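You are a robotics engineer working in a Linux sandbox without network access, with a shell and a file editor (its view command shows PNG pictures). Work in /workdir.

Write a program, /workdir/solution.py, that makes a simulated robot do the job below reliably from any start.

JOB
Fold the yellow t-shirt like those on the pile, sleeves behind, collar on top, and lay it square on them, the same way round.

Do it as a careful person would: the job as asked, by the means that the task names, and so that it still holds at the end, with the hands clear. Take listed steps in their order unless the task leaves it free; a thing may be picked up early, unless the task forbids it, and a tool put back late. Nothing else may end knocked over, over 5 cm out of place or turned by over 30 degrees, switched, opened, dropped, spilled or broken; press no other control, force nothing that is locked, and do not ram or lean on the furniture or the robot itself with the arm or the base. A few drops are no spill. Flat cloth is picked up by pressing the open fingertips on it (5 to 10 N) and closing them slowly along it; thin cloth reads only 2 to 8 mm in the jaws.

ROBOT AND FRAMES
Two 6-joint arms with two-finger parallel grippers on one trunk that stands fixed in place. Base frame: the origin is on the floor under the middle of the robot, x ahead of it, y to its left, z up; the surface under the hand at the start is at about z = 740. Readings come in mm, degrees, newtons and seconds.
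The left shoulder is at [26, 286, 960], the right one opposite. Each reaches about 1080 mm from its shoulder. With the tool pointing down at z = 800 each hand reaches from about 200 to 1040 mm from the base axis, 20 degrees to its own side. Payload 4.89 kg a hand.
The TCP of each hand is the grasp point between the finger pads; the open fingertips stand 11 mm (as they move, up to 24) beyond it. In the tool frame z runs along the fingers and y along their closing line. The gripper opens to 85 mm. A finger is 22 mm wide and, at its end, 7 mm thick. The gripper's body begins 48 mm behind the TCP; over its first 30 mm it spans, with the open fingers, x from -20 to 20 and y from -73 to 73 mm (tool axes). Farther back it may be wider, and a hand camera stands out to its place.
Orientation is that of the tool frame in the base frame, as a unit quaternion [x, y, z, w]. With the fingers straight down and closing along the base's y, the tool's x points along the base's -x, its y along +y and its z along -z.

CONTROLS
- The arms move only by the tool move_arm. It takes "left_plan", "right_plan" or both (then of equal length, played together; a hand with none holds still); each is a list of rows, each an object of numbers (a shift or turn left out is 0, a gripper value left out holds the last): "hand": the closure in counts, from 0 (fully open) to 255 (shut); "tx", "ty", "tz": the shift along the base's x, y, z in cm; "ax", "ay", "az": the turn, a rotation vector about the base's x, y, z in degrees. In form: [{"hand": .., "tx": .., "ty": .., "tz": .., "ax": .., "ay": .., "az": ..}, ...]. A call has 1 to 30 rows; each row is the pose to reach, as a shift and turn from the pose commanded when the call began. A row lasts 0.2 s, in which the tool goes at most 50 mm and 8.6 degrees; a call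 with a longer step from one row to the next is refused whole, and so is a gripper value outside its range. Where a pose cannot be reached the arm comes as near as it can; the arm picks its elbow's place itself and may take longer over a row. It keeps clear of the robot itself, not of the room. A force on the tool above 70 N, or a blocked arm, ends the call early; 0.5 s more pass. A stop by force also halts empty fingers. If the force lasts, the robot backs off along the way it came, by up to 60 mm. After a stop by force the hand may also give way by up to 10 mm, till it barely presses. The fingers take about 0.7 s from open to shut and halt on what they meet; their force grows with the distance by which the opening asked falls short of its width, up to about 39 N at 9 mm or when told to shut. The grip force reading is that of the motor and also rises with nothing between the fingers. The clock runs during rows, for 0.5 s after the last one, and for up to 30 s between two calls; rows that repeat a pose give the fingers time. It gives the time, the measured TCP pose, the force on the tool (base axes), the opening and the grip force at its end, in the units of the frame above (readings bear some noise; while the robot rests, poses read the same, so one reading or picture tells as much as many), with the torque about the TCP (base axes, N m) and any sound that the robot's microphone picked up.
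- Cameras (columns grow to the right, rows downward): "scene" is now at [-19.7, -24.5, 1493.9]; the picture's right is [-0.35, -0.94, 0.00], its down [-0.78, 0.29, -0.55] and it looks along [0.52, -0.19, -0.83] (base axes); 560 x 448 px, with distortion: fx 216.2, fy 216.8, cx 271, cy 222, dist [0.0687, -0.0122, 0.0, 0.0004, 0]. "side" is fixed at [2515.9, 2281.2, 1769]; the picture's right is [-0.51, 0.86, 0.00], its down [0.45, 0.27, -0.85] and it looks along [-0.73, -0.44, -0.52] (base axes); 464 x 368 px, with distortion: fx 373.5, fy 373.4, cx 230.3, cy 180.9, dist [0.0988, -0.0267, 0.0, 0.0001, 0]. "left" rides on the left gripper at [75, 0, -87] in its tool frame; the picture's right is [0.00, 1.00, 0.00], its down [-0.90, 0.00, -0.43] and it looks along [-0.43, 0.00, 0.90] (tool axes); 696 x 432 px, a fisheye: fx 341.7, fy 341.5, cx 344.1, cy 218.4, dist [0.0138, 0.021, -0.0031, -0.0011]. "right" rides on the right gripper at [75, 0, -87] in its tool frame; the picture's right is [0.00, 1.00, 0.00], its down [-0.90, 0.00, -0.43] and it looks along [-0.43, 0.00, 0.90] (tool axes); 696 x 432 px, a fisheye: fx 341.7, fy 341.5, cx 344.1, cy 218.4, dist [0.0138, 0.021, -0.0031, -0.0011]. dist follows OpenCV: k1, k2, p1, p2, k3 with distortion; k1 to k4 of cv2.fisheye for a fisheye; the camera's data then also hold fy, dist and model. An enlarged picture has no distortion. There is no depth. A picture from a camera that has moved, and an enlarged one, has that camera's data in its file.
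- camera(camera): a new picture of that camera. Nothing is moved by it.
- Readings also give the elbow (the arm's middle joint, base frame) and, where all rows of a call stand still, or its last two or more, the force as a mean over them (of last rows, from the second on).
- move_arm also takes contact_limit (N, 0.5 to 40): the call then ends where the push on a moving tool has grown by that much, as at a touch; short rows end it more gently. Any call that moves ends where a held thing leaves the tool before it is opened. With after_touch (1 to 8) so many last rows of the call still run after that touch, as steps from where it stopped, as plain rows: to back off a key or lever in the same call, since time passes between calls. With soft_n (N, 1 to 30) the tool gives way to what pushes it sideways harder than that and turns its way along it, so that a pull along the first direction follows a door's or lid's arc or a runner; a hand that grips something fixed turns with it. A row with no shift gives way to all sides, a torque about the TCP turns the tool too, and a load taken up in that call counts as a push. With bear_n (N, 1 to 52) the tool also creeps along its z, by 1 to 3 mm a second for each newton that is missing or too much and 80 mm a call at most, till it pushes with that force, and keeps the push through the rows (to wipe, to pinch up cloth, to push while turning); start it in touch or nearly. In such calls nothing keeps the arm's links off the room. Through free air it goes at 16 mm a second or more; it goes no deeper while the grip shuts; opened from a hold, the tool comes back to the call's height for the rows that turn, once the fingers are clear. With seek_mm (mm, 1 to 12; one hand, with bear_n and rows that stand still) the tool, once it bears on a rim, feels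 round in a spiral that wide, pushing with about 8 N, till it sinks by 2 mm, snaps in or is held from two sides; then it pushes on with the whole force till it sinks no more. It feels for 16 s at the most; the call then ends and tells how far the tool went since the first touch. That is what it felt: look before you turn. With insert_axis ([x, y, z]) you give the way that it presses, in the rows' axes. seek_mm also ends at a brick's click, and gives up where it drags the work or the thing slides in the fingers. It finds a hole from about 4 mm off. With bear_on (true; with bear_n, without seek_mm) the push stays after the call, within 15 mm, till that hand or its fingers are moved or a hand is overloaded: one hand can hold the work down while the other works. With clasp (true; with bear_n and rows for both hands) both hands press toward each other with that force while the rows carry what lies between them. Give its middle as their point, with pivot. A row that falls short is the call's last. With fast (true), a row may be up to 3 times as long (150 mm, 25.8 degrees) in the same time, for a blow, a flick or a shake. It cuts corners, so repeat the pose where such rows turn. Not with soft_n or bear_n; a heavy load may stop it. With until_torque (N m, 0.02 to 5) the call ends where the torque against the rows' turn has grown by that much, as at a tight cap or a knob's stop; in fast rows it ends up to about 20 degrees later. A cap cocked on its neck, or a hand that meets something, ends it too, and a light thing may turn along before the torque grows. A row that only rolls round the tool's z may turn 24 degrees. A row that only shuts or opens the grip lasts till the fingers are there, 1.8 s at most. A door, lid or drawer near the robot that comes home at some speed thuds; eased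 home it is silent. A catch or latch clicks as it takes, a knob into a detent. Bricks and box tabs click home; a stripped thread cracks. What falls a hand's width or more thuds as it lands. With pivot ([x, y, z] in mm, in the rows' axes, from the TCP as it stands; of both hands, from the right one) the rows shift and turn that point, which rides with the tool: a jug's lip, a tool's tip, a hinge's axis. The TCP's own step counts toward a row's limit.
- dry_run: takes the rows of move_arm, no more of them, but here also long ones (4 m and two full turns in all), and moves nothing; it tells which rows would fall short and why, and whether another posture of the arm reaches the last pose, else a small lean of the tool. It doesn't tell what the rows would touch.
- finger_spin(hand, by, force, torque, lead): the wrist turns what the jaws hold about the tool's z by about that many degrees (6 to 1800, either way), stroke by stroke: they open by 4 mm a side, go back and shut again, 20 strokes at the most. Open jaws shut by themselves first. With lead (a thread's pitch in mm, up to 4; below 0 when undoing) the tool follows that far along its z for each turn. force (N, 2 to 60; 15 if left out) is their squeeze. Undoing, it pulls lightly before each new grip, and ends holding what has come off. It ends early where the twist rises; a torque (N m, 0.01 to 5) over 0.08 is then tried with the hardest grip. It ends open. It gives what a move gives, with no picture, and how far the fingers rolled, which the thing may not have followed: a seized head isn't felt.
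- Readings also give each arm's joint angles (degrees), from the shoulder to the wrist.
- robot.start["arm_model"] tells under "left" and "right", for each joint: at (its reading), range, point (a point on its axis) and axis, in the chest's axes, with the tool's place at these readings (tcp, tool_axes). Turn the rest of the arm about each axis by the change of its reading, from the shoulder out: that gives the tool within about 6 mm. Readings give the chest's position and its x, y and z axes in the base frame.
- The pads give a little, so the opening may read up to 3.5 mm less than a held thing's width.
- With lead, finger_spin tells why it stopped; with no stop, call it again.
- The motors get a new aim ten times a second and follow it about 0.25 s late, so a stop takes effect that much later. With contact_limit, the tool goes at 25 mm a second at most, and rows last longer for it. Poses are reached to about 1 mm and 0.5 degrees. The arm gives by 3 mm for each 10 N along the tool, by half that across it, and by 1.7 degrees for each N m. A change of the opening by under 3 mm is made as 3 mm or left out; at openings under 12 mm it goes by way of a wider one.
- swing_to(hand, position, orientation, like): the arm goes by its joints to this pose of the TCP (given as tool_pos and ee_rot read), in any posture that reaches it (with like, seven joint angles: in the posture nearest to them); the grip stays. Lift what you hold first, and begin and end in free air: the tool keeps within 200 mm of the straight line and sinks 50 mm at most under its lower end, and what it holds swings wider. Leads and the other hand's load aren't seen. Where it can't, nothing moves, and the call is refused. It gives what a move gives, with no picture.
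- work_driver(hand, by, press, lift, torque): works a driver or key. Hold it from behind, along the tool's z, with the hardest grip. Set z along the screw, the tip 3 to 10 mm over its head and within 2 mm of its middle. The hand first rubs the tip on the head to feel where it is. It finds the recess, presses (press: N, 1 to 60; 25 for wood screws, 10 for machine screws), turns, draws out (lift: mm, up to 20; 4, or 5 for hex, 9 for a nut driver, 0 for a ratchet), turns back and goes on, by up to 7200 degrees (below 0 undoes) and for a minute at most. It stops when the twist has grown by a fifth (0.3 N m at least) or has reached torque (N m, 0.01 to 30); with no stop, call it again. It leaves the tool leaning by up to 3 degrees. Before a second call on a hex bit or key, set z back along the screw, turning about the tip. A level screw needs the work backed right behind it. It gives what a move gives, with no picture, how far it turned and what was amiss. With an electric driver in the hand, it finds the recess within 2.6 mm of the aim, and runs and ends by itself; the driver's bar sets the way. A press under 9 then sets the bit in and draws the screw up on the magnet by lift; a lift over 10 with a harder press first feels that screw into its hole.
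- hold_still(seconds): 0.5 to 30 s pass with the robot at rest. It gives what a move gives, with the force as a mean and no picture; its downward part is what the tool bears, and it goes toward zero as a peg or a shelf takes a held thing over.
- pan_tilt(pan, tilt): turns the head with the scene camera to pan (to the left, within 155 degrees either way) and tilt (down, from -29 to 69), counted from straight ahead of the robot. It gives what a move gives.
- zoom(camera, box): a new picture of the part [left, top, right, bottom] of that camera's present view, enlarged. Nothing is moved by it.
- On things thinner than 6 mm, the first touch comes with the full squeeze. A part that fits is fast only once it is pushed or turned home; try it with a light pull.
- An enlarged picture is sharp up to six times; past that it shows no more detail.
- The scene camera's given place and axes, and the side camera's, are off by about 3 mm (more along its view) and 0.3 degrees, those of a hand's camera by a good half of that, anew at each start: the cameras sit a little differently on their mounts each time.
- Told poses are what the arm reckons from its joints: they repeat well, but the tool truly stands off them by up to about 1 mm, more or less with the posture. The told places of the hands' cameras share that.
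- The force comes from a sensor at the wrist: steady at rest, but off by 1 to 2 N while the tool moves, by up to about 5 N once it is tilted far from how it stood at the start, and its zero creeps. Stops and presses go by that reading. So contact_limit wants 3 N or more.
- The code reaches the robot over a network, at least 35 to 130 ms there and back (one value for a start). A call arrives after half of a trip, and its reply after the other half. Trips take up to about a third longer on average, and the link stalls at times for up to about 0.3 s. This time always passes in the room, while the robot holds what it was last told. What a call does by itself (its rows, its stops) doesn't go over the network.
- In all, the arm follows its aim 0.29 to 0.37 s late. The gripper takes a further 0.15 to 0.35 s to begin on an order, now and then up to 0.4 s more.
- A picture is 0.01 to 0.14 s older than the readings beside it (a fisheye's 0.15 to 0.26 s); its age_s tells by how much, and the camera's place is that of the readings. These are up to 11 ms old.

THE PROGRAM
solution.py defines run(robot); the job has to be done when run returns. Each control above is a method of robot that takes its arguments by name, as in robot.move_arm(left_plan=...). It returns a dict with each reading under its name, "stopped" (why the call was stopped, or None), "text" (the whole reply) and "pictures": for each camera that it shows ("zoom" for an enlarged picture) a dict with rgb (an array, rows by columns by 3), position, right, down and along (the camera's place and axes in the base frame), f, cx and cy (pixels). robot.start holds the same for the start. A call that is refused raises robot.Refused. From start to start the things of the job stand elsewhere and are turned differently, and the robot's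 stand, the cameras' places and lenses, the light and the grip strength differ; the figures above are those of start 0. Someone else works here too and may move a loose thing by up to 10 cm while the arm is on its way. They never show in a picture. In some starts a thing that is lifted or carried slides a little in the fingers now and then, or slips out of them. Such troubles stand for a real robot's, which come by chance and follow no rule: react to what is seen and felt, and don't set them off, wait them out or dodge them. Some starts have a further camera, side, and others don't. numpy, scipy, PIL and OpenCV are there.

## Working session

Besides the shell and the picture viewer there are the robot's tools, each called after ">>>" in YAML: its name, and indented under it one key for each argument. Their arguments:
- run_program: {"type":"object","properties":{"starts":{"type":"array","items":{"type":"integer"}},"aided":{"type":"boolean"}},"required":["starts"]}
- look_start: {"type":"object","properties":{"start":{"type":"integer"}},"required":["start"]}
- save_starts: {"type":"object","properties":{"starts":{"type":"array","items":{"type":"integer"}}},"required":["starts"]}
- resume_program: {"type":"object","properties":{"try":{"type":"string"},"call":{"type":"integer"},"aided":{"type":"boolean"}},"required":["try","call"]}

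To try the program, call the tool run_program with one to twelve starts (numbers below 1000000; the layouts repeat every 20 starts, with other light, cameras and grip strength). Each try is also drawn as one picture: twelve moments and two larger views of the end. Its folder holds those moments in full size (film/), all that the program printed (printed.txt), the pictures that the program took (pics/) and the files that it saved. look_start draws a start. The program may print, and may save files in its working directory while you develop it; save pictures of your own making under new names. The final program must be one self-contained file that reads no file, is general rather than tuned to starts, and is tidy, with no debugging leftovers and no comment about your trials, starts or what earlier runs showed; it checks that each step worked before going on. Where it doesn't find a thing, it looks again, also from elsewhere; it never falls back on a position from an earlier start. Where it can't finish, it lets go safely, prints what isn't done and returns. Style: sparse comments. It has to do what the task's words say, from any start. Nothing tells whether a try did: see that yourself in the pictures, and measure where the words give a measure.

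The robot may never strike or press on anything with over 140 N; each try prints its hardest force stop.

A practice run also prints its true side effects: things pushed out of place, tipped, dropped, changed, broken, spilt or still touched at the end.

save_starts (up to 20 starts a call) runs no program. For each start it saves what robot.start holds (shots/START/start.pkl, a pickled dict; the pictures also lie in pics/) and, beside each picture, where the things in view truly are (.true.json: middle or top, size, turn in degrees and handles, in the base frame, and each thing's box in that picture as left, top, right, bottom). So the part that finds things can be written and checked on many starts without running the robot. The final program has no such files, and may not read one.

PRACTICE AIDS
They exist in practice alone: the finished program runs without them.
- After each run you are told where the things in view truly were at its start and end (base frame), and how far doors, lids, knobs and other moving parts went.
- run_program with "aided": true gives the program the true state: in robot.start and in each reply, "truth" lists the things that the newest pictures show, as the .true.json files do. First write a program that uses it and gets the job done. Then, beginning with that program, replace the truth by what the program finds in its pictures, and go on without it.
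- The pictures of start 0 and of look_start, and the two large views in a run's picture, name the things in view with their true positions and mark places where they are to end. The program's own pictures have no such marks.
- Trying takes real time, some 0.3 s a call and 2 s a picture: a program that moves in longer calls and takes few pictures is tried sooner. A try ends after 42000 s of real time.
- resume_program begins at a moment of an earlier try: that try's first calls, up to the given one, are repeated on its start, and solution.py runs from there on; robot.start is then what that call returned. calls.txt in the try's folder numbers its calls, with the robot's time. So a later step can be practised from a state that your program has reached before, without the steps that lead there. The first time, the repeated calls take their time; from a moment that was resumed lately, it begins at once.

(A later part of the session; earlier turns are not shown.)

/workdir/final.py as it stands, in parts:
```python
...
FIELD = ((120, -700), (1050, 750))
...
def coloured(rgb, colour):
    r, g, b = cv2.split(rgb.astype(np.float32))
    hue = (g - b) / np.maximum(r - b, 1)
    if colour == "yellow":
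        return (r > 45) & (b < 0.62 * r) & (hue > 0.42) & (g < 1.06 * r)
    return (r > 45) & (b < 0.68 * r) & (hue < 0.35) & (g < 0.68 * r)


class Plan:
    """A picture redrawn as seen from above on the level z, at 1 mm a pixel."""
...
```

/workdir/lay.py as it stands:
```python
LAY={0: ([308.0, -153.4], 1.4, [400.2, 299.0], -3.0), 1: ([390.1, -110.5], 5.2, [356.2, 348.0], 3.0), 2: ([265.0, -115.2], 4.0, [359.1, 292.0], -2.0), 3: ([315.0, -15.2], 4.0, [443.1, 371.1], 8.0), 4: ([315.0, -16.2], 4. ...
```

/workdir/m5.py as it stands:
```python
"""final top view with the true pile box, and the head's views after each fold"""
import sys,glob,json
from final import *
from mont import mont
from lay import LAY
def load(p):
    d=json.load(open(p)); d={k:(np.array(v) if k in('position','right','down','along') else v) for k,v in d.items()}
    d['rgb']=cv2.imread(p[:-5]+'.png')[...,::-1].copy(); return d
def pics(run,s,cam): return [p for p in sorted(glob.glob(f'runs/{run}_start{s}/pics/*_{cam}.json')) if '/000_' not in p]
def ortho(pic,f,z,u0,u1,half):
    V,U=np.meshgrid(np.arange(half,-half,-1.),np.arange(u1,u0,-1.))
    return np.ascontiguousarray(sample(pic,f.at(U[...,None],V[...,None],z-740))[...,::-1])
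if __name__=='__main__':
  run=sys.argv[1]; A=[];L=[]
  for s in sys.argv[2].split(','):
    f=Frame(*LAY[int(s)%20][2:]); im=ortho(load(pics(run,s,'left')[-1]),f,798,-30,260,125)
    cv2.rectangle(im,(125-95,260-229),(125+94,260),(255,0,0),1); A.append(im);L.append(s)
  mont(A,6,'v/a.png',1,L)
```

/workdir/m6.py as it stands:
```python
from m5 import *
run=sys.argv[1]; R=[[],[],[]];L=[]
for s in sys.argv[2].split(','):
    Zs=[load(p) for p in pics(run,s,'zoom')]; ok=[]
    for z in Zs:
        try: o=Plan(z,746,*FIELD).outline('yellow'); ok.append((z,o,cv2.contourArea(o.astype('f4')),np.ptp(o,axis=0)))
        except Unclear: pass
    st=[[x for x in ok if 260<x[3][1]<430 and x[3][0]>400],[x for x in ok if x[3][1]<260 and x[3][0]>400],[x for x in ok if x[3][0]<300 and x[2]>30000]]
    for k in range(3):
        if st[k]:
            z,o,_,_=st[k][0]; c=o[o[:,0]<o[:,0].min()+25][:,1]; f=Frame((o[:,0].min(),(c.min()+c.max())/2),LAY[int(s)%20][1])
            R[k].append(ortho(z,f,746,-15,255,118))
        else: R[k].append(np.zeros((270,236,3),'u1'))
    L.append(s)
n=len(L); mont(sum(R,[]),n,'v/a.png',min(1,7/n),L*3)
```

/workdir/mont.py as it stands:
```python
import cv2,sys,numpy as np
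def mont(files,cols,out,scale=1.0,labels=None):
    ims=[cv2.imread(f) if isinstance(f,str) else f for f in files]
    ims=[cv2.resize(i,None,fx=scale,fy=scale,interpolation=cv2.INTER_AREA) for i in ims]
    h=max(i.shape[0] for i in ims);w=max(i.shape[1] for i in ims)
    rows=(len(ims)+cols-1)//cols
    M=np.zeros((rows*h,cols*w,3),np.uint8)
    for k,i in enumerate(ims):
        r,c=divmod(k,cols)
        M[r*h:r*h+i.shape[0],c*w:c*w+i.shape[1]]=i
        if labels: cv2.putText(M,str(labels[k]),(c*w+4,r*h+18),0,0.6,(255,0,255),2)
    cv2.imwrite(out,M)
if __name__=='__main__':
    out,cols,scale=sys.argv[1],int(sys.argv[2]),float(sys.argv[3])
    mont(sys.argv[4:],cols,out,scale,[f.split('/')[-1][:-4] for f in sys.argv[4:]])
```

>>> run_program:
  starts: [81,82,85,86,87,88,89,91,95,96,97,98]

```text
start 81: the program ran to its end; ended at 141 s after 125 calls; force stops 0; side effects: none; picture: runs/027_start81/film.png
truly, at the start (base frame, mm): yellow t-shirt middle [609.0, -91.0, 742.0], its own corners (two of the hem, then the upper outer ends) [[825.0, 96.0, 742.0], [854.0, -236.0, 742.0], [517.0, -352.0, 743.0], [472.0, 151.0, 743.0]], the middle of its top edge [407.0, -109.0, 742.0], 100% lying open; folded t-shirt middle [470.0, 354.0, 771.0], turned -87.0 degrees; folded t-shirt middle [481.0, 359.0, 750.0], turned -90.0 degrees; jam jar middle [643.0, -459.0, 773.0], turned -90.0 degrees; jar clip middle [488.0, -464.0, 760.0], turned -84.0 degrees; washing basket middle [890.0, 315.0, 777.0], turned -88.0 degrees; jam jar middle [564.0, -502.0, 773.0], turned -90.0 degrees; jar clip middle [409.0, -512.0, 760.0], turned -97.0 degrees; jam jar middle [643.0, -545.0, 773.0], turned -90.0 degrees
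truly, at the end (base frame, mm): yellow t-shirt middle [457.0, 353.0, 796.0], its own corners (two of the hem, then the upper outer ends) [[529.0, 389.0, 788.0], [529.0, 319.0, 784.0], [501.0, 412.0, 802.0], [525.0, 304.0, 805.0]], the middle of its top edge [580.0, 351.0, 783.0], 28% lying open; folded t-shirt middle [470.0, 354.0, 771.0], turned -87.0 degrees; jam jar middle [643.0, -459.0, 773.0], turned -90.0 degrees; folded t-shirt middle [481.0, 359.0, 750.0], turned -90.0 degrees; jam jar middle [564.0, -502.0, 773.0], turned -90.0 degrees; jar clip middle [488.0, -464.0, 760.0], turned -84.0 degrees; jam jar middle [643.0, -545.0, 773.0], turned -90.0 degrees; jam jar middle [564.0, -588.0, 773.0], turned -90.0 degrees; jar clip middle [488.0, -560.0, 760.0], turned -94.0 degrees; jar clip middle [409.0, -512.0, 760.0], turned -97.0 degrees; washing basket middle [890.0, 315.0, 777.0], turned -88.0 degrees; jam jar middle [643.0, -631.0, 773.0], turned -90.0 degrees; jar clip middle [409.0, -608.0, 760.0], turned -87.0 degrees; jar clip middle [488.0, -656.0, 760.0], turned -81.0 degrees
The shirt measures 234 x 176 mm, the pile 218 x 178 mm; edges within 11 mm, turned by -1 degrees.

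start 82: the program ran to its end; ended at 142 s after 123 calls; force stops 0; side effects: none; picture: runs/027_start82/film.png
truly, at the start (base frame, mm): yellow t-shirt middle [484.0, -100.0, 742.0], its own corners (two of the hem, then the upper outer ends) [[703.0, 82.0, 742.0], [727.0, -250.0, 742.0], [387.0, -360.0, 743.0], [352.0, 143.0, 743.0]], the middle of its top edge [282.0, -115.0, 742.0], 100% lying open; jam jar middle [543.0, -509.0, 773.0], turned -90.0 degrees; jam jar middle [543.0, -595.0, 773.0], turned -90.0 degrees; folded t-shirt middle [473.0, 288.0, 771.0], turned -92.0 degrees; jam jar middle [464.0, -552.0, 773.0], turned -90.0 degrees; folded t-shirt middle [483.0, 288.0, 750.0], turned -95.0 degrees; jar clip middle [388.0, -514.0, 760.0], turned -84.0 degrees; jam jar middle [543.0, -681.0, 773.0], turned -90.0 degrees; jam jar middle [464.0, -638.0, 773.0], turned -90.0 degrees; washing basket middle [790.0, 265.0, 777.0], turned -88.0 degrees; jar clip middle [388.0, -610.0, 760.0], turned -94.0 degrees
truly, at the end (base frame, mm): yellow t-shirt middle [471.0, 295.0, 795.0], its own corners (two of the hem, then the upper outer ends) [[551.0, 351.0, 784.0], [549.0, 257.0, 798.0], [520.0, 349.0, 799.0], [512.0, 237.0, 793.0]], the middle of its top edge [588.0, 295.0, 782.0], 27% lying open; folded t-shirt middle [473.0, 288.0, 771.0], turned -92.0 degrees; folded t-shirt middle [483.0, 288.0, 750.0], turned -95.0 degrees; jam jar middle [543.0, -509.0, 773.0], turned -90.0 degrees; washing basket middle [790.0, 265.0, 777.0], turned -88.0 degrees; jam jar middle [464.0, -552.0, 773.0], turned -90.0 degrees; jam jar middle [543.0, -595.0, 773.0], turned -90.0 degrees; jar clip middle [388.0, -514.0, 760.0],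 turned -84.0 degrees; jam jar middle [464.0, -638.0, 773.0], turned -90.0 degrees; jam jar middle [543.0, -681.0, 773.0], turned -90.0 degrees; jar clip middle [388.0, -610.0, 760.0], turned -94.0 degrees; jar clip middle [309.0, -562.0, 760.0], turned -97.0 degrees
The shirt measures 223 x 180 mm, the pile 219 x 177 mm; edges within 12 mm, turned by 3 degrees.

start 85: the program ran to its end; ended at 132 s after 119 calls; force stops 0; side effects: none; picture: runs/027_start85/film.png
truly, at the start (base frame, mm): yellow t-shirt middle [540.0, 2.0, 742.0], its own corners (two of the hem, then the upper outer ends) [[758.0, 185.0, 742.0], [783.0, -147.0, 742.0], [444.0, -259.0, 743.0], [407.0, 245.0, 743.0]], the middle of its top edge [338.0, -14.0, 742.0], 100% lying open; folded t-shirt middle [546.0, 440.0, 771.0], turned -88.0 degrees; folded t-shirt middle [556.0, 444.0, 750.0], turned -91.0 degrees; washing basket middle [840.0, 415.0, 777.0], turned -88.0 degrees; jam jar middle [593.0, -359.0, 773.0], turned -90.0 degrees; jar clip middle [438.0, -364.0, 760.0], turned -84.0 degrees; jam jar middle [514.0, -402.0, 773.0], turned -90.0 degrees; jam jar middle [593.0, -445.0, 773.0], turned -90.0 degrees; jar clip middle [359.0, -412.0, 760.0], turned -97.0 degrees; jar clip middle [438.0, -460.0, 760.0], turned -94.0 degrees; jam jar middle [514.0, -488.0, 773.0], turned -90.0 degrees
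truly, at the end (base frame, mm): yellow t-shirt middle [543.0, 441.0, 796.0], its own corners (two of the hem, then the upper outer ends) [[636.0, 503.0, 790.0], [626.0, 403.0, 788.0], [596.0, 486.0, 802.0], [592.0, 387.0, 797.0]], the middle of its top edge [659.0, 445.0, 783.0], 27% lying open; jam jar middle [593.0, -359.0, 773.0], turned -90.0 degrees; jam jar middle [514.0, -402.0, 773.0], turned -90.0 degrees; jam jar middle [593.0, -445.0, 773.0], turned -90.0 degrees; folded t-shirt middle [546.0, 440.0, 771.0], turned -88.0 degrees; folded t-shirt middle [556.0, 444.0, 750.0], turned -91.0 degrees; jar clip middle [438.0, -364.0, 760.0], turned -84.0 degrees; jam jar middle [514.0, -488.0, 773.0], turned -90.0 degrees; jam jar middle [593.0, -531.0, 773.0], turned -90.0 degrees; jar clip middle [438.0, -460.0, 760.0], turned -94.0 degrees; jar clip middle [359.0, -412.0, 760.0], turned -97.0 degrees; washing basket middle [840.0, 415.0, 777.0], turned -88.0 degrees; jar clip middle [438.0, -556.0, 760.0], turned -81.0 degrees; jar clip middle [359.0, -508.0, 760.0], turned -87.0 degrees
The shirt measures 228 x 178 mm, the pile 218 x 177 mm; edges within 12 mm, turned by 0 degrees.

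start 86: the program ran to its end; ended at 136 s after 120 calls; force stops 0; side effects: none; picture: runs/027_start86/film.png
truly, at the start (base frame, mm): yellow t-shirt middle [487.0, 15.0, 742.0], its own corners (two of the hem, then the upper outer ends) [[707.0, 196.0, 742.0], [729.0, -137.0, 742.0], [389.0, -245.0, 743.0], [356.0, 259.0, 743.0]], the middle of its top edge [285.0, 2.0, 742.0], 100% lying open; jam jar middle [543.0, -359.0, 773.0], turned -90.0 degrees; folded t-shirt middle [484.0, 438.0, 771.0], turned -94.0 degrees; washing basket middle [790.0, 415.0, 777.0], turned -88.0 degrees; jam jar middle [543.0, -445.0, 773.0], turned -90.0 degrees; folded t-shirt middle [494.0, 437.0, 750.0], turned -97.0 degrees; jam jar middle [464.0, -402.0, 773.0], turned -90.0 degrees; jam jar middle [543.0, -531.0, 773.0], turned -90.0 degrees; jam jar middle [464.0, -488.0, 773.0], turned -90.0 degrees; jar clip middle [388.0, -364.0, 760.0], turned -84.0 degrees; jar clip middle [388.0, -460.0, 760.0], turned -94.0 degrees
truly, at the end (base frame, mm): yellow t-shirt middle [489.0, 442.0, 792.0], its own corners (two of the hem, then the upper outer ends) [[566.0, 531.0, 752.0], [549.0, 373.0, 787.0], [546.0, 461.0, 788.0], [579.0, 497.0, 782.0]], the middle of its top edge [602.0, 401.0, 769.0], 33% lying open; jam jar middle [543.0, -359.0, 773.0], turned -90.0 degrees; jam jar middle [543.0, -445.0, 773.0], turned -90.0 degrees; jam jar middle [464.0, -402.0, 773.0], turned -90.0 degrees; folded t-shirt middle [484.0, 438.0, 771.0], turned -94.0 degrees; folded t-shirt middle [494.0, 437.0, 750.0], turned -97.0 degrees; jam jar middle [464.0, -488.0, 773.0], turned -90.0 degrees; jam jar middle [543.0, -531.0, 773.0], turned -90.0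 degrees; washing basket middle [790.0, 415.0, 777.0], turned -88.0 degrees; jar clip middle [388.0, -364.0, 760.0], turned -84.0 degrees; jar clip middle [388.0, -460.0, 760.0], turned -94.0 degrees; jar clip middle [309.0, -412.0, 760.0], turned -97.0 degrees; jar clip middle [388.0, -556.0, 760.0], turned -81.0 degrees; jar clip middle [309.0, -508.0, 760.0], turned -87.0 degrees
The shirt measures 228 x 208 mm, the pile 218 x 177 mm; edges within 27 mm, turned by 0 degrees.
Stopped: the shirt lies off the pile's edges. Not done: laying it square on the pile.

start 87: the program ran to its end; ended at 59 s after 59 calls; force stops 0; side effects: none; picture: runs/027_start87/film.png
truly, at the start (base frame, mm): yellow t-shirt middle [584.0, 0.0, 742.0], its own corners (two of the hem, then the upper outer ends) [[803.0, 182.0, 742.0], [827.0, -150.0, 742.0], [487.0, -260.0, 743.0], [452.0, 244.0, 743.0]], the middle of its top edge [382.0, -14.0, 742.0], 100% lying open; jam jar middle [643.0, -409.0, 773.0], turned -90.0 degrees; folded t-shirt middle [522.0, 381.0, 771.0], turned -88.0 degrees; jam jar middle [564.0, -452.0, 773.0], turned -90.0 degrees; jam jar middle [643.0, -495.0, 773.0], turned -90.0 degrees; folded t-shirt middle [532.0, 386.0, 750.0], turned -91.0 degrees; jar clip middle [488.0, -413.0, 760.0], turned -84.0 degrees; jam jar middle [564.0, -538.0, 773.0], turned -90.0 degrees; jar clip middle [488.0, -510.0, 760.0], turned -94.0 degrees; jam jar middle [643.0, -581.0, 773.0], turned -90.0 degrees; washing basket middle [890.0, 365.0, 777.0], turned -88.0 degrees; jar clip middle [409.0, -462.0, 760.0], turned -97.0 degrees; jar clip middle [488.0, -606.0, 760.0], turned -81.0 degrees; jar clip middle [409.0, -558.0, 760.0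], turned -87.0 degrees
truly, at the end (base frame, mm): yellow t-shirt middle [584.0, 0.0, 742.0], its own corners (two of the hem, then the upper outer ends) [[803.0, 182.0, 742.0], [827.0, -150.0, 742.0], [487.0, -260.0, 743.0], [452.0, 244.0, 743.0]], the middle of its top edge [382.0, -14.0, 742.0], 100% lying open; jam jar middle [643.0, -409.0, 773.0], turned -90.0 degrees; folded t-shirt middle [522.0, 381.0, 771.0], turned -88.0 degrees; jam jar middle [564.0, -452.0, 773.0], turned -90.0 degrees; folded t-shirt middle [532.0, 386.0, 750.0], turned -91.0 degrees; jar clip middle [488.0, -413.0, 760.0], turned -84.0 degrees; jam jar middle [643.0, -495.0, 773.0], turned -90.0 degrees; jam jar middle [564.0, -538.0, 773.0], turned -90.0 degrees; jar clip middle [488.0, -510.0, 760.0], turned -94.0 degrees; jar clip middle [409.0, -462.0, 760.0], turned -97.0 degrees; jam jar middle [643.0, -581.0, 773.0], turned -90.0 degrees; washing basket middle [890.0, 365.0, 777.0], turned -88.0 degrees; jar clip middle [409.0, -558.0, 760.0], turned -87.0 degrees; jar clip middle [488.0, -606.0, 760.0], turned -81.0 degrees
Trying again: the shirt has been moved.
Trying again: the shirt has been moved.
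Trying again: the shirt has been moved.
Stopped: the shirt has been moved. Not done: folding the sides in, folding the shirt across, laying it square on the pile.

start 88: the program ran to its end; ended at 135 s after 122 calls; force stops 0; side effects: none; picture: runs/027_start88/film.png
truly, at the start (base frame, mm): yellow t-shirt middle [534.0, -50.0, 742.0], its own corners (two of the hem, then the upper outer ends) [[753.0, 132.0, 742.0], [777.0, -200.0, 742.0], [437.0, -310.0, 743.0], [402.0, 193.0, 743.0]], the middle of its top edge [332.0, -64.0, 742.0], 100% lying open; folded t-shirt middle [572.0, 310.0, 771.0], turned -88.0 degrees; folded t-shirt middle [582.0, 314.0, 750.0], turned -91.0 degrees; jam jar middle [593.0, -459.0, 773.0], turned -90.0 degrees; washing basket middle [840.0, 315.0, 777.0], turned -88.0 degrees; jam jar middle [593.0, -545.0, 773.0], turned -90.0 degrees; jam jar middle [514.0, -502.0, 773.0], turned -90.0 degrees; jar clip middle [438.0, -464.0, 760.0], turned -84.0 degrees; jam jar middle [514.0, -588.0, 773.0], turned -90.0 degrees; jam jar middle [593.0, -631.0, 773.0], turned -90.0 degrees; jar clip middle [438.0, -560.0, 760.0], turned -94.0 degrees
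truly, at the end (base frame, mm): yellow t-shirt middle [567.0, 314.0, 796.0], its own corners (two of the hem, then the upper outer ends) [[651.0, 353.0, 783.0], [661.0, 276.0, 784.0], [626.0, 367.0, 808.0], [614.0, 264.0, 797.0]], the middle of its top edge [681.0, 328.0, 783.0], 27% lying open; folded t-shirt middle [572.0, 310.0, 771.0], turned -88.0 degrees; folded t-shirt middle [582.0, 314.0, 750.0], turned -91.0 degrees; jam jar middle [593.0, -459.0, 773.0], turned -90.0 degrees; jam jar middle [514.0, -502.0, 773.0], turned -90.0 degrees; jam jar middle [593.0, -545.0, 773.0], turned -90.0 degrees; jar clip middle [438.0, -464.0, 760.0], turned -84.0 degrees; washing basket middle [840.0, 315.0, 777.0], turned -88.0 degrees; jam jar middle [514.0, -588.0, 773.0], turned -90.0 degrees; jar clip middle [438.0, -560.0, 760.0], turned -94.0 degrees; jam jar middle [593.0, -631.0, 773.0], turned -90.0 degrees; jar clip middle [359.0, -512.0, 760.0], turned -97.0 degrees; jar clip middle [438.0, -656.0, 760.0], turned -81.0 degrees; jar clip middle [359.0, -608.0, 760.0], turned -87.0 degrees
The shirt measures 227 x 180 mm, the pile 219 x 176 mm; edges within 13 mm, turned by 2 degrees.

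start 89: the program ran to its end; ended at 134 s after 118 calls; force stops 0; side effects: none; picture: runs/027_start89/film.png
truly, at the start (base frame, mm): yellow t-shirt middle [634.0, 0.0, 742.0], its own corners (two of the hem, then the upper outer ends) [[853.0, 182.0, 742.0], [877.0, -150.0, 742.0], [537.0, -260.0, 743.0], [502.0, 244.0, 743.0]], the middle of its top edge [432.0, -14.0, 742.0], 100% lying open; jam jar middle [693.0, -409.0, 773.0], turned -90.0 degrees; jam jar middle [614.0, -452.0, 773.0], turned -90.0 degrees; jar clip middle [538.0, -413.0, 760.0], turned -84.0 degrees; jam jar middle [693.0, -495.0, 773.0], turned -90.0 degrees; jam jar middle [614.0, -538.0, 773.0], turned -90.0 degrees; folded t-shirt middle [623.0, 394.0, 771.0], turned -88.0 degrees; jar clip middle [538.0, -510.0, 760.0], turned -94.0 degrees; jar clip middle [459.0, -462.0, 760.0], turned -97.0 degrees; folded t-shirt middle [634.0, 399.0, 750.0], turned -90.0 degrees; jam jar middle [693.0, -581.0, 773.0], turned -90.0 degrees; jar clip middle [459.0, -558.0, 760.0], turned -87.0 degrees; jar clip middle [538.0, -606.0, 760.0], turned -81.0 degrees
truly, at the end (base frame, mm): yellow t-shirt middle [615.0, 393.0, 797.0], its own corners (two of the hem, then the upper outer ends) [[697.0, 448.0, 784.0], [705.0, 360.0, 786.0], [664.0, 447.0, 807.0], [668.0, 348.0, 799.0]], the middle of its top edge [730.0, 385.0, 783.0], 28% lying open; folded t-shirt middle [623.0, 394.0, 771.0], turned -88.0 degrees; jam jar middle [693.0, -409.0, 773.0], turned -90.0 degrees; jam jar middle [614.0, -452.0, 773.0], turned -90.0 degrees; jar clip middle [538.0, -413.0, 760.0], turned -84.0 degrees; folded t-shirt middle [634.0, 399.0, 750.0], turned -90.0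 degrees; jam jar middle [693.0, -495.0, 773.0], turned -90.0 degrees; jar clip middle [538.0, -510.0, 760.0], turned -94.0 degrees; jar clip middle [459.0, -462.0, 760.0], turned -97.0 degrees; jam jar middle [614.0, -538.0, 773.0], turned -90.0 degrees; jam jar middle [693.0, -581.0, 773.0], turned -90.0 degrees; jar clip middle [459.0, -558.0, 760.0], turned -87.0 degrees; jar clip middle [538.0, -606.0, 760.0], turned -81.0 degrees; washing basket middle [940.0, 365.0, 777.0], turned -88.0 degrees
The shirt measures 228 x 183 mm, the pile 218 x 177 mm; edges within 10 mm, turned by -0 degrees.

start 91: the program ran to its end; ended at 138 s after 125 calls; force stops 0; side effects: none; picture: runs/027_start91/film.png
truly, at the start (base frame, mm): yellow t-shirt middle [555.0, -61.0, 742.0], its own corners (two of the hem, then the upper outer ends) [[754.0, 143.0, 742.0], [812.0, -185.0, 742.0], [486.0, -329.0, 743.0], [398.0, 167.0, 743.0]], the middle of its top edge [355.0, -96.0, 742.0], 100% lying open; jam jar middle [593.0, -409.0, 773.0], turned -90.0 degrees; washing basket middle [840.0, 365.0, 777.0], turned -88.0 degrees; jam jar middle [593.0, -495.0, 773.0], turned -90.0 degrees; folded t-shirt middle [465.0, 363.0, 771.0], turned -84.0 degrees; jam jar middle [514.0, -452.0, 773.0], turned -90.0 degrees; folded t-shirt middle [477.0, 372.0, 750.0], turned -86.0 degrees; jar clip middle [438.0, -414.0, 760.0], turned -84.0 degrees; jam jar middle [593.0, -581.0, 773.0], turned -90.0 degrees; jam jar middle [514.0, -538.0, 773.0], turned -90.0 degrees; jar clip middle [438.0, -510.0, 760.0], turned -94.0 degrees
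truly, at the end (base frame, mm): yellow t-shirt middle [455.0, 367.0, 795.0], its own corners (two of the hem, then the upper outer ends) [[536.0, 393.0, 787.0], [560.0, 325.0, 791.0], [485.0, 428.0, 792.0], [509.0, 316.0, 800.0]], the middle of its top edge [573.0, 389.0, 783.0], 27% lying open; jam jar middle [593.0, -409.0, 773.0], turned -90.0 degrees; folded t-shirt middle [465.0, 363.0, 771.0], turned -84.0 degrees; jam jar middle [514.0, -452.0, 773.0], turned -90.0 degrees; jam jar middle [593.0, -495.0, 773.0], turned -90.0 degrees; folded t-shirt middle [477.0, 372.0, 750.0], turned -86.0 degrees; jar clip middle [438.0, -414.0, 760.0], turned -84.0 degrees; jam jar middle [514.0, -538.0, 773.0], turned -90.0 degrees; jam jar middle [593.0, -581.0, 773.0], turned -90.0 degrees; jar clip middle [438.0, -510.0, 760.0], turned -94.0 degrees; washing basket middle [840.0, 365.0, 777.0], turned -88.0 degrees; jar clip middle [359.0, -462.0, 760.0], turned -97.0 degrees; jar clip middle [438.0, -606.0, 760.0], turned -81.0 degrees; jar clip middle [359.0, -558.0, 760.0], turned -87.0 degrees
The shirt measures 226 x 178 mm, the pile 217 x 176 mm; edges within 9 mm, turned by 1 degrees.

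start 95: the program ran to its end; ended at 129 s after 121 calls; force stops 0; side effects: none; picture: runs/027_start95/film.png
truly, at the start (base frame, mm): yellow t-shirt middle [534.0, -50.0, 742.0], its own corners (two of the hem, then the upper outer ends) [[753.0, 132.0, 742.0], [777.0, -200.0, 742.0], [437.0, -310.0, 743.0], [402.0, 193.0, 743.0]], the middle of its top edge [332.0, -64.0, 742.0], 100% lying open; folded t-shirt middle [554.0, 338.0, 771.0], turned -85.0 degrees; jam jar middle [593.0, -459.0, 773.0], turned -90.0 degrees; folded t-shirt middle [566.0, 346.0, 750.0], turned -87.0 degrees; jam jar middle [514.0, -502.0, 773.0], turned -90.0 degrees; jar clip middle [438.0, -464.0, 760.0], turned -84.0 degrees; washing basket middle [840.0, 315.0, 777.0], turned -88.0 degrees; jam jar middle [593.0, -545.0, 773.0], turned -90.0 degrees; jam jar middle [514.0, -588.0, 773.0], turned -90.0 degrees; jar clip middle [438.0, -560.0, 760.0], turned -94.0 degrees; jar clip middle [359.0, -512.0, 760.0], turned -97.0 degrees; jam jar middle [593.0, -631.0, 773.0], turned -90.0 degrees; jar clip middle [359.0, -608.0, 760.0], turned -87.0 degrees; jar clip middle [438.0, -656.0, 760.0], turned -81.0 degrees
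truly, at the end (base frame, mm): yellow t-shirt middle [553.0, 342.0, 796.0], its own corners (two of the hem, then the upper outer ends) [[640.0, 432.0, 784.0], [642.0, 319.0, 786.0], [609.0, 390.0, 798.0], [613.0, 307.0, 794.0]], the middle of its top edge [671.0, 349.0, 781.0], 29% lying open; folded t-shirt middle [554.0, 338.0, 771.0], turned -85.0 degrees; folded t-shirt middle [566.0, 346.0, 750.0], turned -87.0 degrees; jam jar middle [593.0, -459.0, 773.0], turned -90.0 degrees; jam jar middle [514.0, -502.0, 773.0], turned -90.0 degrees; jam jar middle [593.0, -545.0, 773.0], turned -90.0 degrees; jar clip middle [438.0, -464.0, 760.0], turned -84.0 degrees; washing basket middle [840.0, 315.0, 777.0], turned -88.0 degrees; jam jar middle [514.0, -588.0, 773.0], turned -90.0 degrees; jar clip middle [438.0, -560.0, 760.0], turned -94.0 degrees; jam jar middle [593.0, -631.0, 773.0], turned -90.0 degrees; jar clip middle [359.0, -512.0, 760.0], turned -97.0 degrees; jar clip middle [438.0, -656.0, 760.0], turned -81.0 degrees; jar clip middle [359.0, -608.0, 760.0], turned -87.0 degrees
The shirt measures 234 x 189 mm, the pile 220 x 178 mm; edges within 15 mm, turned by 1 degrees.

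start 96: the program ran to its end; ended at 135 s after 118 calls; force stops 0; side effects: none; picture: runs/027_start96/film.png
truly, at the start (base frame, mm): yellow t-shirt middle [645.0, -53.0, 742.0], its own corners (two of the hem, then the upper outer ends) [[876.0, 114.0, 742.0], [877.0, -219.0, 742.0], [531.0, -306.0, 743.0], [530.0, 199.0, 743.0]], the middle of its top edge [442.0, -53.0, 742.0], 100% lying open; folded t-shirt middle [659.0, 362.0, 771.0], turned -94.0 degrees; folded t-shirt middle [669.0, 361.0, 750.0], turned -97.0 degrees; jar clip middle [538.0, -414.0, 760.0], turned -84.0 degrees; washing basket middle [940.0, 365.0, 777.0], turned -88.0 degrees; jam jar middle [693.0, -409.0, 773.0], turned -90.0 degrees; jam jar middle [614.0, -452.0, 773.0], turned -90.0 degrees; jar clip middle [459.0, -462.0, 760.0], turned -97.0 degrees; jar clip middle [538.0, -510.0, 760.0], turned -94.0 degrees; jam jar middle [693.0, -495.0, 773.0], turned -90.0 degrees; jam jar middle [614.0, -538.0, 773.0], turned -90.0 degrees
truly, at the end (base frame, mm): yellow t-shirt middle [658.0, 368.0, 796.0], its own corners (two of the hem, then the upper outer ends) [[748.0, 421.0, 787.0], [737.0, 320.0, 787.0], [714.0, 415.0, 811.0], [697.0, 317.0, 791.0]], the middle of its top edge [773.0, 366.0, 783.0], 28% lying open; folded t-shirt middle [659.0, 362.0, 771.0], turned -94.0 degrees; jam jar middle [693.0, -409.0, 773.0], turned -90.0 degrees; jam jar middle [614.0, -452.0, 773.0], turned -90.0 degrees; jar clip middle [538.0, -414.0, 760.0], turned -84.0 degrees; folded t-shirt middle [669.0, 361.0, 750.0], turned -97.0 degrees; jam jar middle [693.0, -495.0, 773.0], turned -90.0 degrees; jar clip middle [538.0, -510.0, 760.0], turned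 -94.0 degrees; jar clip middle [459.0, -462.0, 760.0], turned -97.0 degrees; jam jar middle [614.0, -538.0, 773.0], turned -90.0 degrees; jam jar middle [693.0, -581.0, 773.0], turned -90.0 degrees; jar clip middle [459.0, -558.0, 760.0], turned -87.0 degrees; jar clip middle [538.0, -606.0, 760.0], turned -81.0 degrees; washing basket middle [940.0, 365.0, 777.0], turned -88.0 degrees
The shirt measures 222 x 188 mm, the pile 218 x 177 mm; edges within 18 mm, turned by 3 degrees.

start 97: the program ran to its end; ended at 136 s after 121 calls; force stops 0; side effects: none; picture: runs/027_start97/film.png
truly, at the start (base frame, mm): yellow t-shirt middle [559.0, 63.0, 742.0], its own corners (two of the hem, then the upper outer ends) [[778.0, 245.0, 742.0], [802.0, -87.0, 742.0], [462.0, -197.0, 742.0], [427.0, 306.0, 742.0]], the middle of its top edge [357.0, 48.0, 742.0], 100% lying open; folded t-shirt middle [516.0, 494.0, 771.0], turned -87.0 degrees; folded t-shirt middle [527.0, 499.0, 750.0], turned -90.0 degrees; jam jar middle [593.0, -309.0, 773.0], turned -90.0 degrees; jar clip middle [438.0, -314.0, 760.0], turned -84.0 degrees; jam jar middle [514.0, -352.0, 773.0], turned -90.0 degrees; washing basket middle [840.0, 465.0, 777.0], turned -88.0 degrees; jam jar middle [593.0, -395.0, 773.0], turned -90.0 degrees; jar clip middle [359.0, -362.0, 760.0], turned -97.0 degrees; jar clip middle [438.0, -410.0, 760.0], turned -94.0 degrees; jam jar middle [514.0, -438.0, 773.0], turned -90.0 degrees
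truly, at the end (base frame, mm): yellow t-shirt middle [515.0, 504.0, 795.0], its own corners (two of the hem, then the upper outer ends) [[598.0, 563.0, 789.0], [604.0, 484.0, 794.0], [556.0, 558.0, 803.0], [575.0, 463.0, 793.0]], the middle of its top edge [631.0, 512.0, 781.0], 28% lying open; jam jar middle [593.0, -309.0, 773.0], turned -90.0 degrees; jam jar middle [593.0, -395.0, 773.0], turned -90.0 degrees; jam jar middle [514.0, -352.0, 773.0], turned -90.0 degrees; jam jar middle [514.0, -438.0, 773.0], turned -90.0 degrees; jam jar middle [593.0, -481.0, 773.0], turned -90.0 degrees; jar clip middle [438.0, -314.0, 760.0], turned -84.0 degrees; folded t-shirt middle [516.0, 494.0, 771.0], turned -87.0 degrees; jar clip middle [438.0, -410.0, 760.0], turned -94.0 degrees; folded t-shirt middle [527.0, 499.0, 750.0], turned -90.0 degrees; jar clip middle [438.0, -506.0, 760.0], turned -81.0 degrees; jar clip middle [359.0, -362.0, 760.0], turned -97.0 degrees; jar clip middle [359.0, -458.0, 760.0], turned -87.0 degrees; washing basket middle [840.0, 465.0, 777.0], turned -88.0 degrees; leaflet middle [769.0, -680.0, 873.0], turned -90.0 degrees
The shirt measures 224 x 182 mm, the pile 217 x 177 mm; edges within 18 mm, turned by 3 degrees.

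start 98: the program ran to its end; ended at 134 s after 121 calls; force stops 0; side effects: none; picture: runs/027_start98/film.png
truly, at the start (base frame, mm): yellow t-shirt middle [534.0, 50.0, 742.0], its own corners (two of the hem, then the upper outer ends) [[753.0, 232.0, 742.0], [777.0, -100.0, 742.0], [437.0, -210.0, 743.0], [402.0, 293.0, 743.0]], the middle of its top edge [332.0, 35.0, 742.0], 100% lying open; folded t-shirt middle [514.0, 406.0, 771.0], turned -79.0 degrees; folded t-shirt middle [525.0, 419.0, 750.0], turned -81.0 degrees; washing basket middle [840.0, 415.0, 777.0], turned -88.0 degrees; jam jar middle [593.0, -359.0, 773.0], turned -90.0 degrees; jar clip middle [438.0, -364.0, 760.0], turned -84.0 degrees; jam jar middle [514.0, -402.0, 773.0], turned -90.0 degrees; jam jar middle [593.0, -445.0, 773.0], turned -90.0 degrees; jar clip middle [359.0, -412.0, 760.0], turned -97.0 degrees; jar clip middle [438.0, -460.0, 760.0], turned -94.0 degrees; jam jar middle [514.0, -488.0, 773.0], turned -90.0 degrees
truly, at the end (base frame, mm): yellow t-shirt middle [505.0, 405.0, 798.0], its own corners (two of the hem, then the upper outer ends) [[575.0, 461.0, 785.0], [569.0, 380.0, 796.0], [571.0, 462.0, 805.0], [561.0, 359.0, 795.0]], the middle of its top edge [626.0, 431.0, 782.0], 28% lying open; jam jar middle [593.0, -359.0, 773.0], turned -90.0 degrees; jam jar middle [514.0, -402.0, 773.0], turned -90.0 degrees; jam jar middle [593.0, -445.0, 773.0], turned -90.0 degrees; folded t-shirt middle [514.0, 406.0, 771.0], turned -79.0 degrees; folded t-shirt middle [524.0, 419.0, 750.0], turned -81.0 degrees; jam jar middle [514.0, -488.0, 773.0], turned -90.0 degrees; jar clip middle [438.0, -364.0, 760.0], turned -84.0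 degrees; jam jar middle [593.0, -531.0, 773.0], turned -90.0 degrees; jar clip middle [438.0, -460.0, 760.0], turned -94.0 degrees; jar clip middle [359.0, -412.0, 760.0], turned -97.0 degrees; washing basket middle [840.0, 415.0, 777.0], turned -88.0 degrees; jar clip middle [438.0, -556.0, 760.0], turned -81.0 degrees; jar clip middle [359.0, -508.0, 760.0], turned -87.0 degrees
The shirt measures 233 x 178 mm, the pile 220 x 178 mm; edges within 8 mm, turned by -2 degrees.
```

```bash
cd /workdir && S=81,82,85,86,87,88,89,91,95,96,97,98; python3 replay.py 027 $S; python3 m5.py 027 $S && cp v/a.png v/b.png && python3 m6.py 027 $S; cp final.py final_027.py
```

```text
81 {off: [1,0,-2,1,-3,-1,-9,-10],pile: (-6,-1,0.8,43),side: [80,82],pk: (240,171,0.91),skew: (-2.8),mid: [-2,-3,-2],w: [169,175,183],v: (-95,91),u: (-8,227)} 
82 {off: [1,1,-2,2,-2,-3,-8,-10],pile: (-2,-2,0.3,40),side: [80,79],pk: (226,167,0.92),skew: (-5.7),mid: [1,4,5],w: [166,177,183],v: (-90,100),u: (6,230)} 
85 {off: [1,1,1,1,-5,-6,-11,-8],pile: (-1,-1,0.5,41),stray: [63],side: [76,79],pk: (230,172,0.91),skew: (1.9),mid: [-2,-1,2],w: [165,174,185],v: (-93,95),u: (6,233)} 
86 {off: [2,1,1,2,-1,-1,-4,-4],pile: (-2,0,0.7,40),side: [81,81],pk: (240,174,0.9),skew: (5.7),mid: [-3,1,4],w: [168,204,228],v: (-110,118),u: (4,233)} 
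87 {off: [],pile: (-1,-1,0.5,42),stray: [3301,3108,3273,3140]} Trying again: the shirt has been moved. Trying again: the shirt has been moved. Trying aga
88 {off: [1,1,-1,2,-3,-2,-12,-2],pile: (-2,-1,0.6,42),side: [81,80],pk: (225,170,0.9),skew: (-0.6),mid: [-1,4,5],w: [165,178,186],v: (-89,103),u: (4,234)} 
89 {off: [-1,1,2,2,-5,-2,-6,-8],pile: (-6,-2,1.3,44),side: [80,81],pk: (233,168,0.93),skew: (-1.7),mid: [-4,-4,-4],w: [167,183,191],v: (-103,95),u: (-5,226)} 
91 {off: [3,2,-4,3,1,6,-14,-3],pile: (-4,-1,1.0,45),side: [79,81],stray: [91],pk: (230,167,0.92),skew: (1.1),mid: [2,4,7],w: [170,178,183],v: (-90,100),u: (-2,229)} 
95 {off: [1,1,-2,3,-1,0,-3,-6],pile: (-5,0,1.2,44),side: [80,82],pk: (230,170,0.91),skew: (-4.9),mid: [-1,1,2],w: [173,187,201],v: (-98,106),u: (0,235)} 
96 {off: [2,-3,2,2,-1,0,-5,-3],pile: (-3,2,0.6,41),side: [83,83],pk: (231,181,0.91),skew: (1.9),mid: [4,10,9],w: [171,187,189],v: (-87,112),u: (4,233)} 
97 {off: [2,3,1,1,-1,0,-6,4],pile: (-5,0,0.7,41),side: [79,97],pk: (224,169,0.91),skew: (-5.7),mid: [2,7,12],w: [170,181,192],v: (-85,109),u: (3,232)} 
98 {off: [0,-1,-2,3,-6,-5,-17,-8],pile: (-2,0,0.8,41),stray: [1097],side: [81,82],pk: (239,168,0.93),skew: (3.2),mid: [1,-1,-3],w: [166,176,188],v: (-97,94),u: (-2,230)} 
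```

View /workdir/v/b.png

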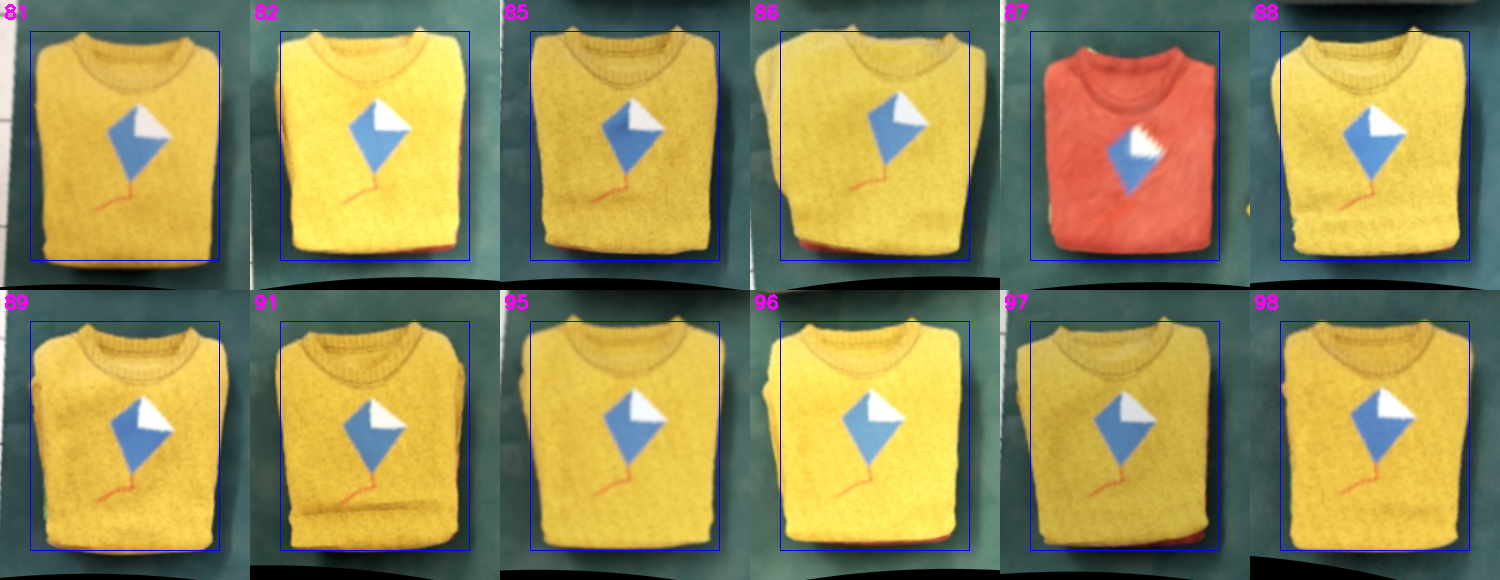

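View /workdir/v/a.png

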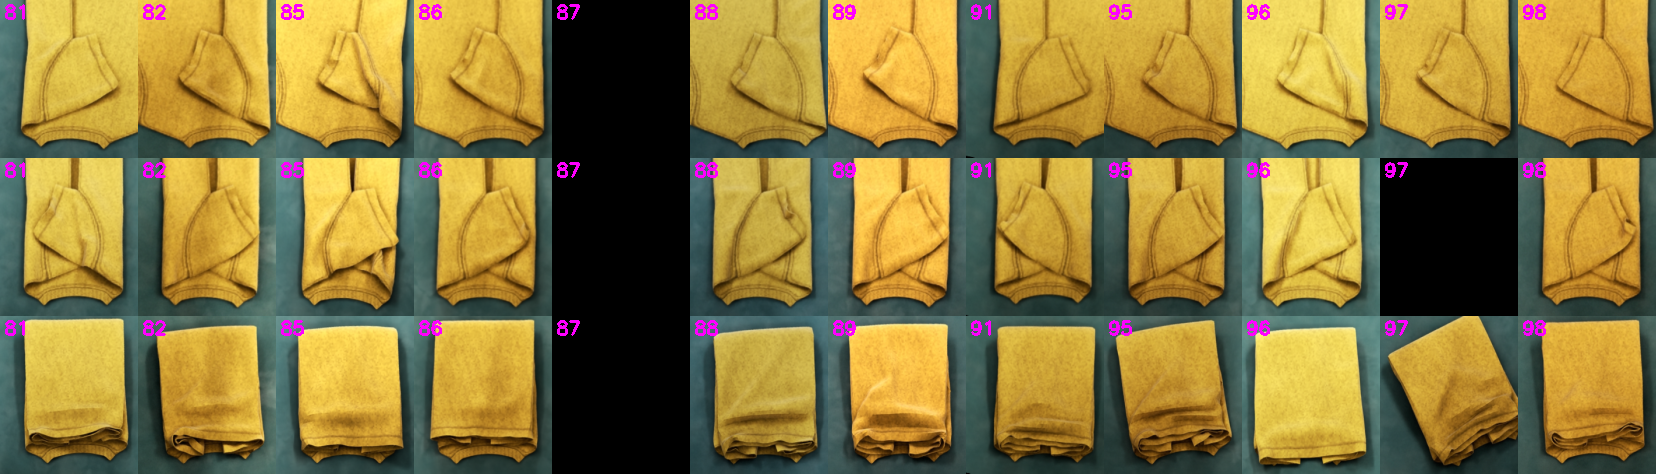

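```bash
cd /workdir && cat > t12.py <<'E'
from m5 import *
A=[];L=[]
def strayview(run,s,k):
    # scene pictures not followed by a zoom are the checks before a pinch
    S=pics(run,s,'scene'); Zn={int(p.split('/')[-1][:3]) for p in pics(run,s,'zoom')}
    C=[p for p in S if int(p.split('/')[-1][:3])+1 not in Zn][k]
    pic=load(C); P=Plan(pic,745,*FIELD)
    m=coloured(P.rgb,'yellow')&(P.rgb[...,0]>110); m=cv2.morphologyEx(m.astype('u1'),cv2.MORPH_OPEN,np.ones((7,7)))
    im=np.ascontiguousarray(P.rgb[...,::-1]); cv2.drawContours(im,cv2.findContours(m,cv2.RETR_LIST,cv2.CHAIN_APPROX_NONE)[0],-1,(255,0,255),2)
    A.append(cv2.resize(cv2.flip(cv2.rotate(im,cv2.ROTATE_90_COUNTERCLOCKWISE),1),None,fx=.5,fy=.5,interpolation=cv2.INTER_AREA)); L.append(s+' '+C[-14:-5])
    A.append(np.ascontiguousarray(pic['rgb'][...,::-1])); L.append('')
strayview('027','87',1)
for k in range(1,5):
    pass
strayview('027','98',2)
mont(A,2,'v/a.png',1,L)
E
python3 t12.py; ls runs/027_start97/pics | tr '\n' ' ' | sed 's/[0-9]*_[a-z]*.json //g'; echo;  ls runs/027_start86/pics | tr '\n' ' ' | sed 's/[0-9]*_[a-z]*.json //g'
```

```text
000_left.png 000_right.png 000_scene.png 000_side.png 004_scene.png 005_zoom.png 008_left.png 009_scene.png 011_scene.png 012_zoom.png 015_left.png 019_left.png 021_scene.png 022_zoom.png 027_scene.png 029_right.png 030_left.png 045_scene.png 046_zoom.png 047_scene.png 048_zoom.png 051_scene.png 053_left.png 054_right.png 069_scene.png 070_zoom.png 071_scene.png 072_zoom.png 075_scene.png 077_left.png 078_right.png 092_scene.png 093_zoom.png 094_scene.png 095_zoom.png 098_left.png 102_left.png 104_scene.png 105_zoom.png 108_scene.png 110_left.png 111_right.png 118_scene.png 133_left.png 
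000_left.png 000_right.png 000_scene.png 000_side.png 004_scene.png 005_zoom.png 008_left.png 009_scene.png 011_scene.png 012_zoom.png 015_left.png 019_left.png 021_scene.png 022_zoom.png 027_scene.png 029_right.png 030_left.png 045_scene.png 046_zoom.png 047_scene.png 048_zoom.png 051_scene.png 053_left.png 054_right.png 069_scene.png 070_zoom.png 071_scene.png 072_zoom.png 075_scene.png 077_left.png 078_right.png 090_scene.png 091_zoom.png 092_scene.png 093_zoom.png 096_left.png 100_left.png 102_scene.png 103_zoom.png 106_scene.png 108_left.png 109_right.png 116_scene.png 133_left.png 
```

View /workdir/v/a.png

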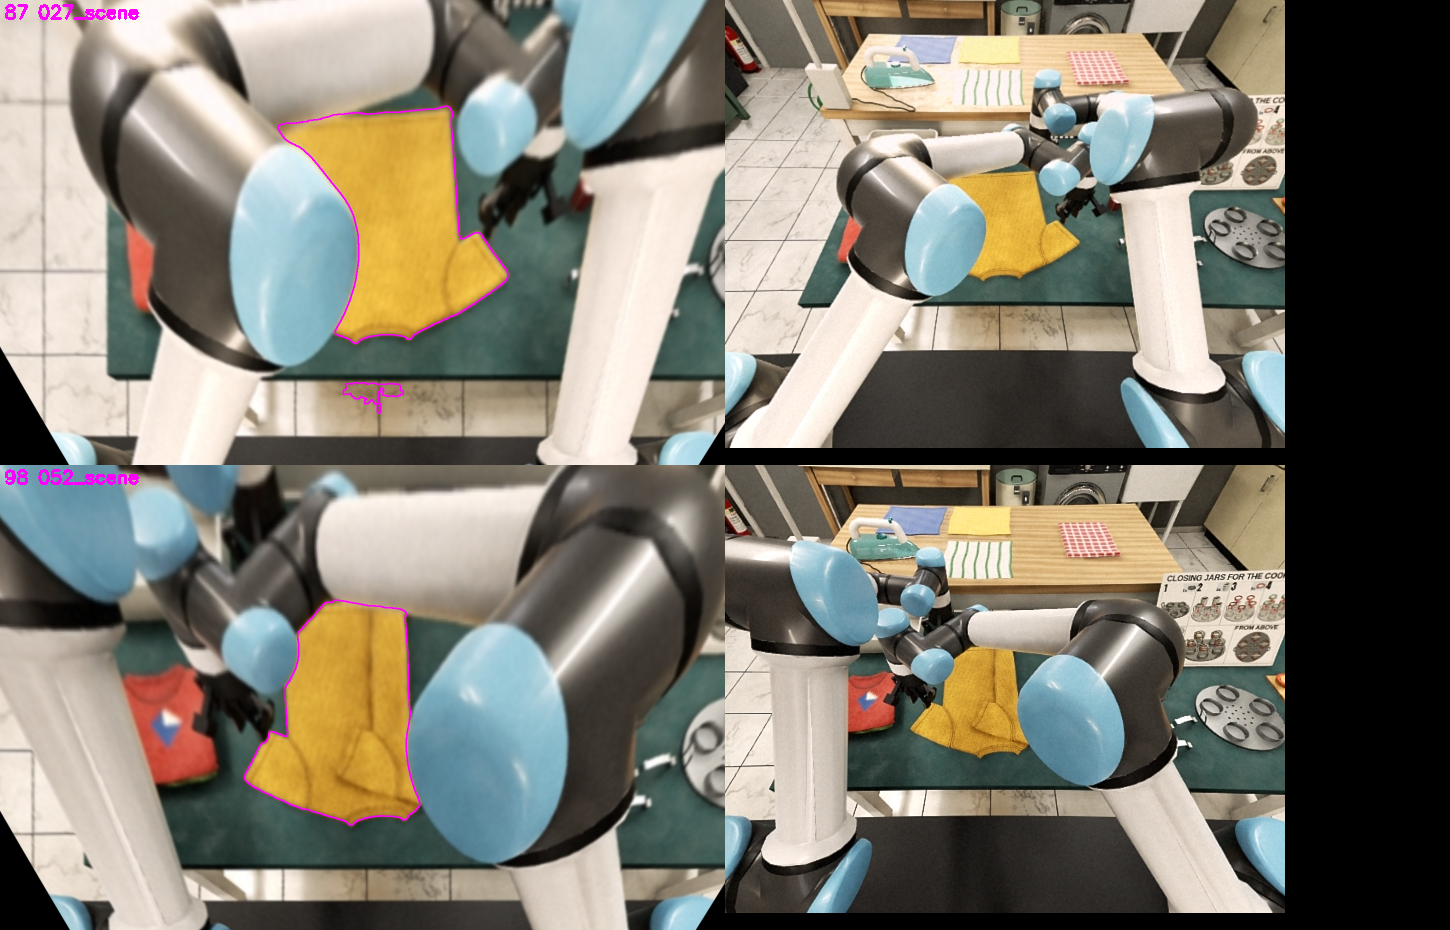

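```bash
cd /workdir && python3 - <<'E'
import cv2
from mont import mont
def z(p,h=330):
    i=cv2.imread(p); return cv2.resize(i,None,fx=h/i.shape[0],fy=h/i.shape[0],interpolation=cv2.INTER_AREA)
def c(p,b):
    i=cv2.imread(p)[b[1]:b[3],b[0]:b[2]]; return cv2.resize(i,None,fx=330/i.shape[0],fy=330/i.shape[0],interpolation=cv2.INTER_CUBIC)
a='runs/027_start97/';b='runs/027_start86/'
import glob
A=[z(a+'pics/048_zoom.png'),z(a+'pics/070_zoom.png'),z(a+'pics/093_zoom.png'),c(a+'pics/118_scene.png',(190,130,370,300)),
z(b+'pics/070_zoom.png'),z(b+'pics/103_zoom.png'),c(b+'pics/116_scene.png',(190,130,370,300)),c(b+'pics/133_left.png',(200,0,500,280))]
mont(A,4,'v/a.png',1,['97']*4+['86']*4)
print(sorted(glob.glob(a+'film/*')))
E
sed -n 48,68p runs/027_start97/calls.txt | tr '\n' ';'; echo; sed -n 100,120p runs/027_start86/calls.txt | tr '\n' ';'
```

```text
['runs/027_start97/film/00_0s.png', 'runs/027_start97/film/01_11s.png', 'runs/027_start97/film/02_19s.png', 'runs/027_start97/film/03_36s.png', 'runs/027_start97/film/04_44s.png', 'runs/027_start97/film/05_61s.png', 'runs/027_start97/film/06_69s.png', 'runs/027_start97/film/07_80s.png', 'runs/027_start97/film/08_91s.png', 'runs/027_start97/film/09_103s.png', 'runs/027_start97/film/10_113s.png', 'runs/027_start97/film/11_136s.png']
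48 49.5 s hold_still;49 49.6 s camera;50 49.6 s camera;51 50.9 s move_arm;52 52.2 s move_arm;53 54.3 s move_arm;54 54.4 s dry_run;55 58.0 s move_arm;56 58.0 s dry_run;57 60.8 s move_arm;58 60.8 s dry_run;59 66.3 s move_arm;60 66.4 s dry_run;61 68.8 s move_arm;62 68.9 s camera;63 69.2 s zoom;64 69.3 s camera;65 69.6 s zoom;66 69.7 s dry_run;67 73.4 s move_arm;68 73.4 s camera;
100 104.9 s move_arm;101 106.2 s move_arm;102 108.3 s move_arm;103 111.2 s move_arm;104 112.2 s hold_still;105 112.3 s camera;106 112.4 s dry_run;107 112.5 s dry_run;108 112.6 s dry_run;109 112.7 s dry_run;110 118.3 s move_arm;111 120.9 s move_arm;112 123.6 s move_arm;113 123.6 s dry_run;114 126.4 s move_arm;115 126.4 s dry_run;116 131.4 s move_arm;117 132.9 s move_arm;118 134.0 s hold_still;119 134.0 s camera;120 135.7 s move_arm;
```

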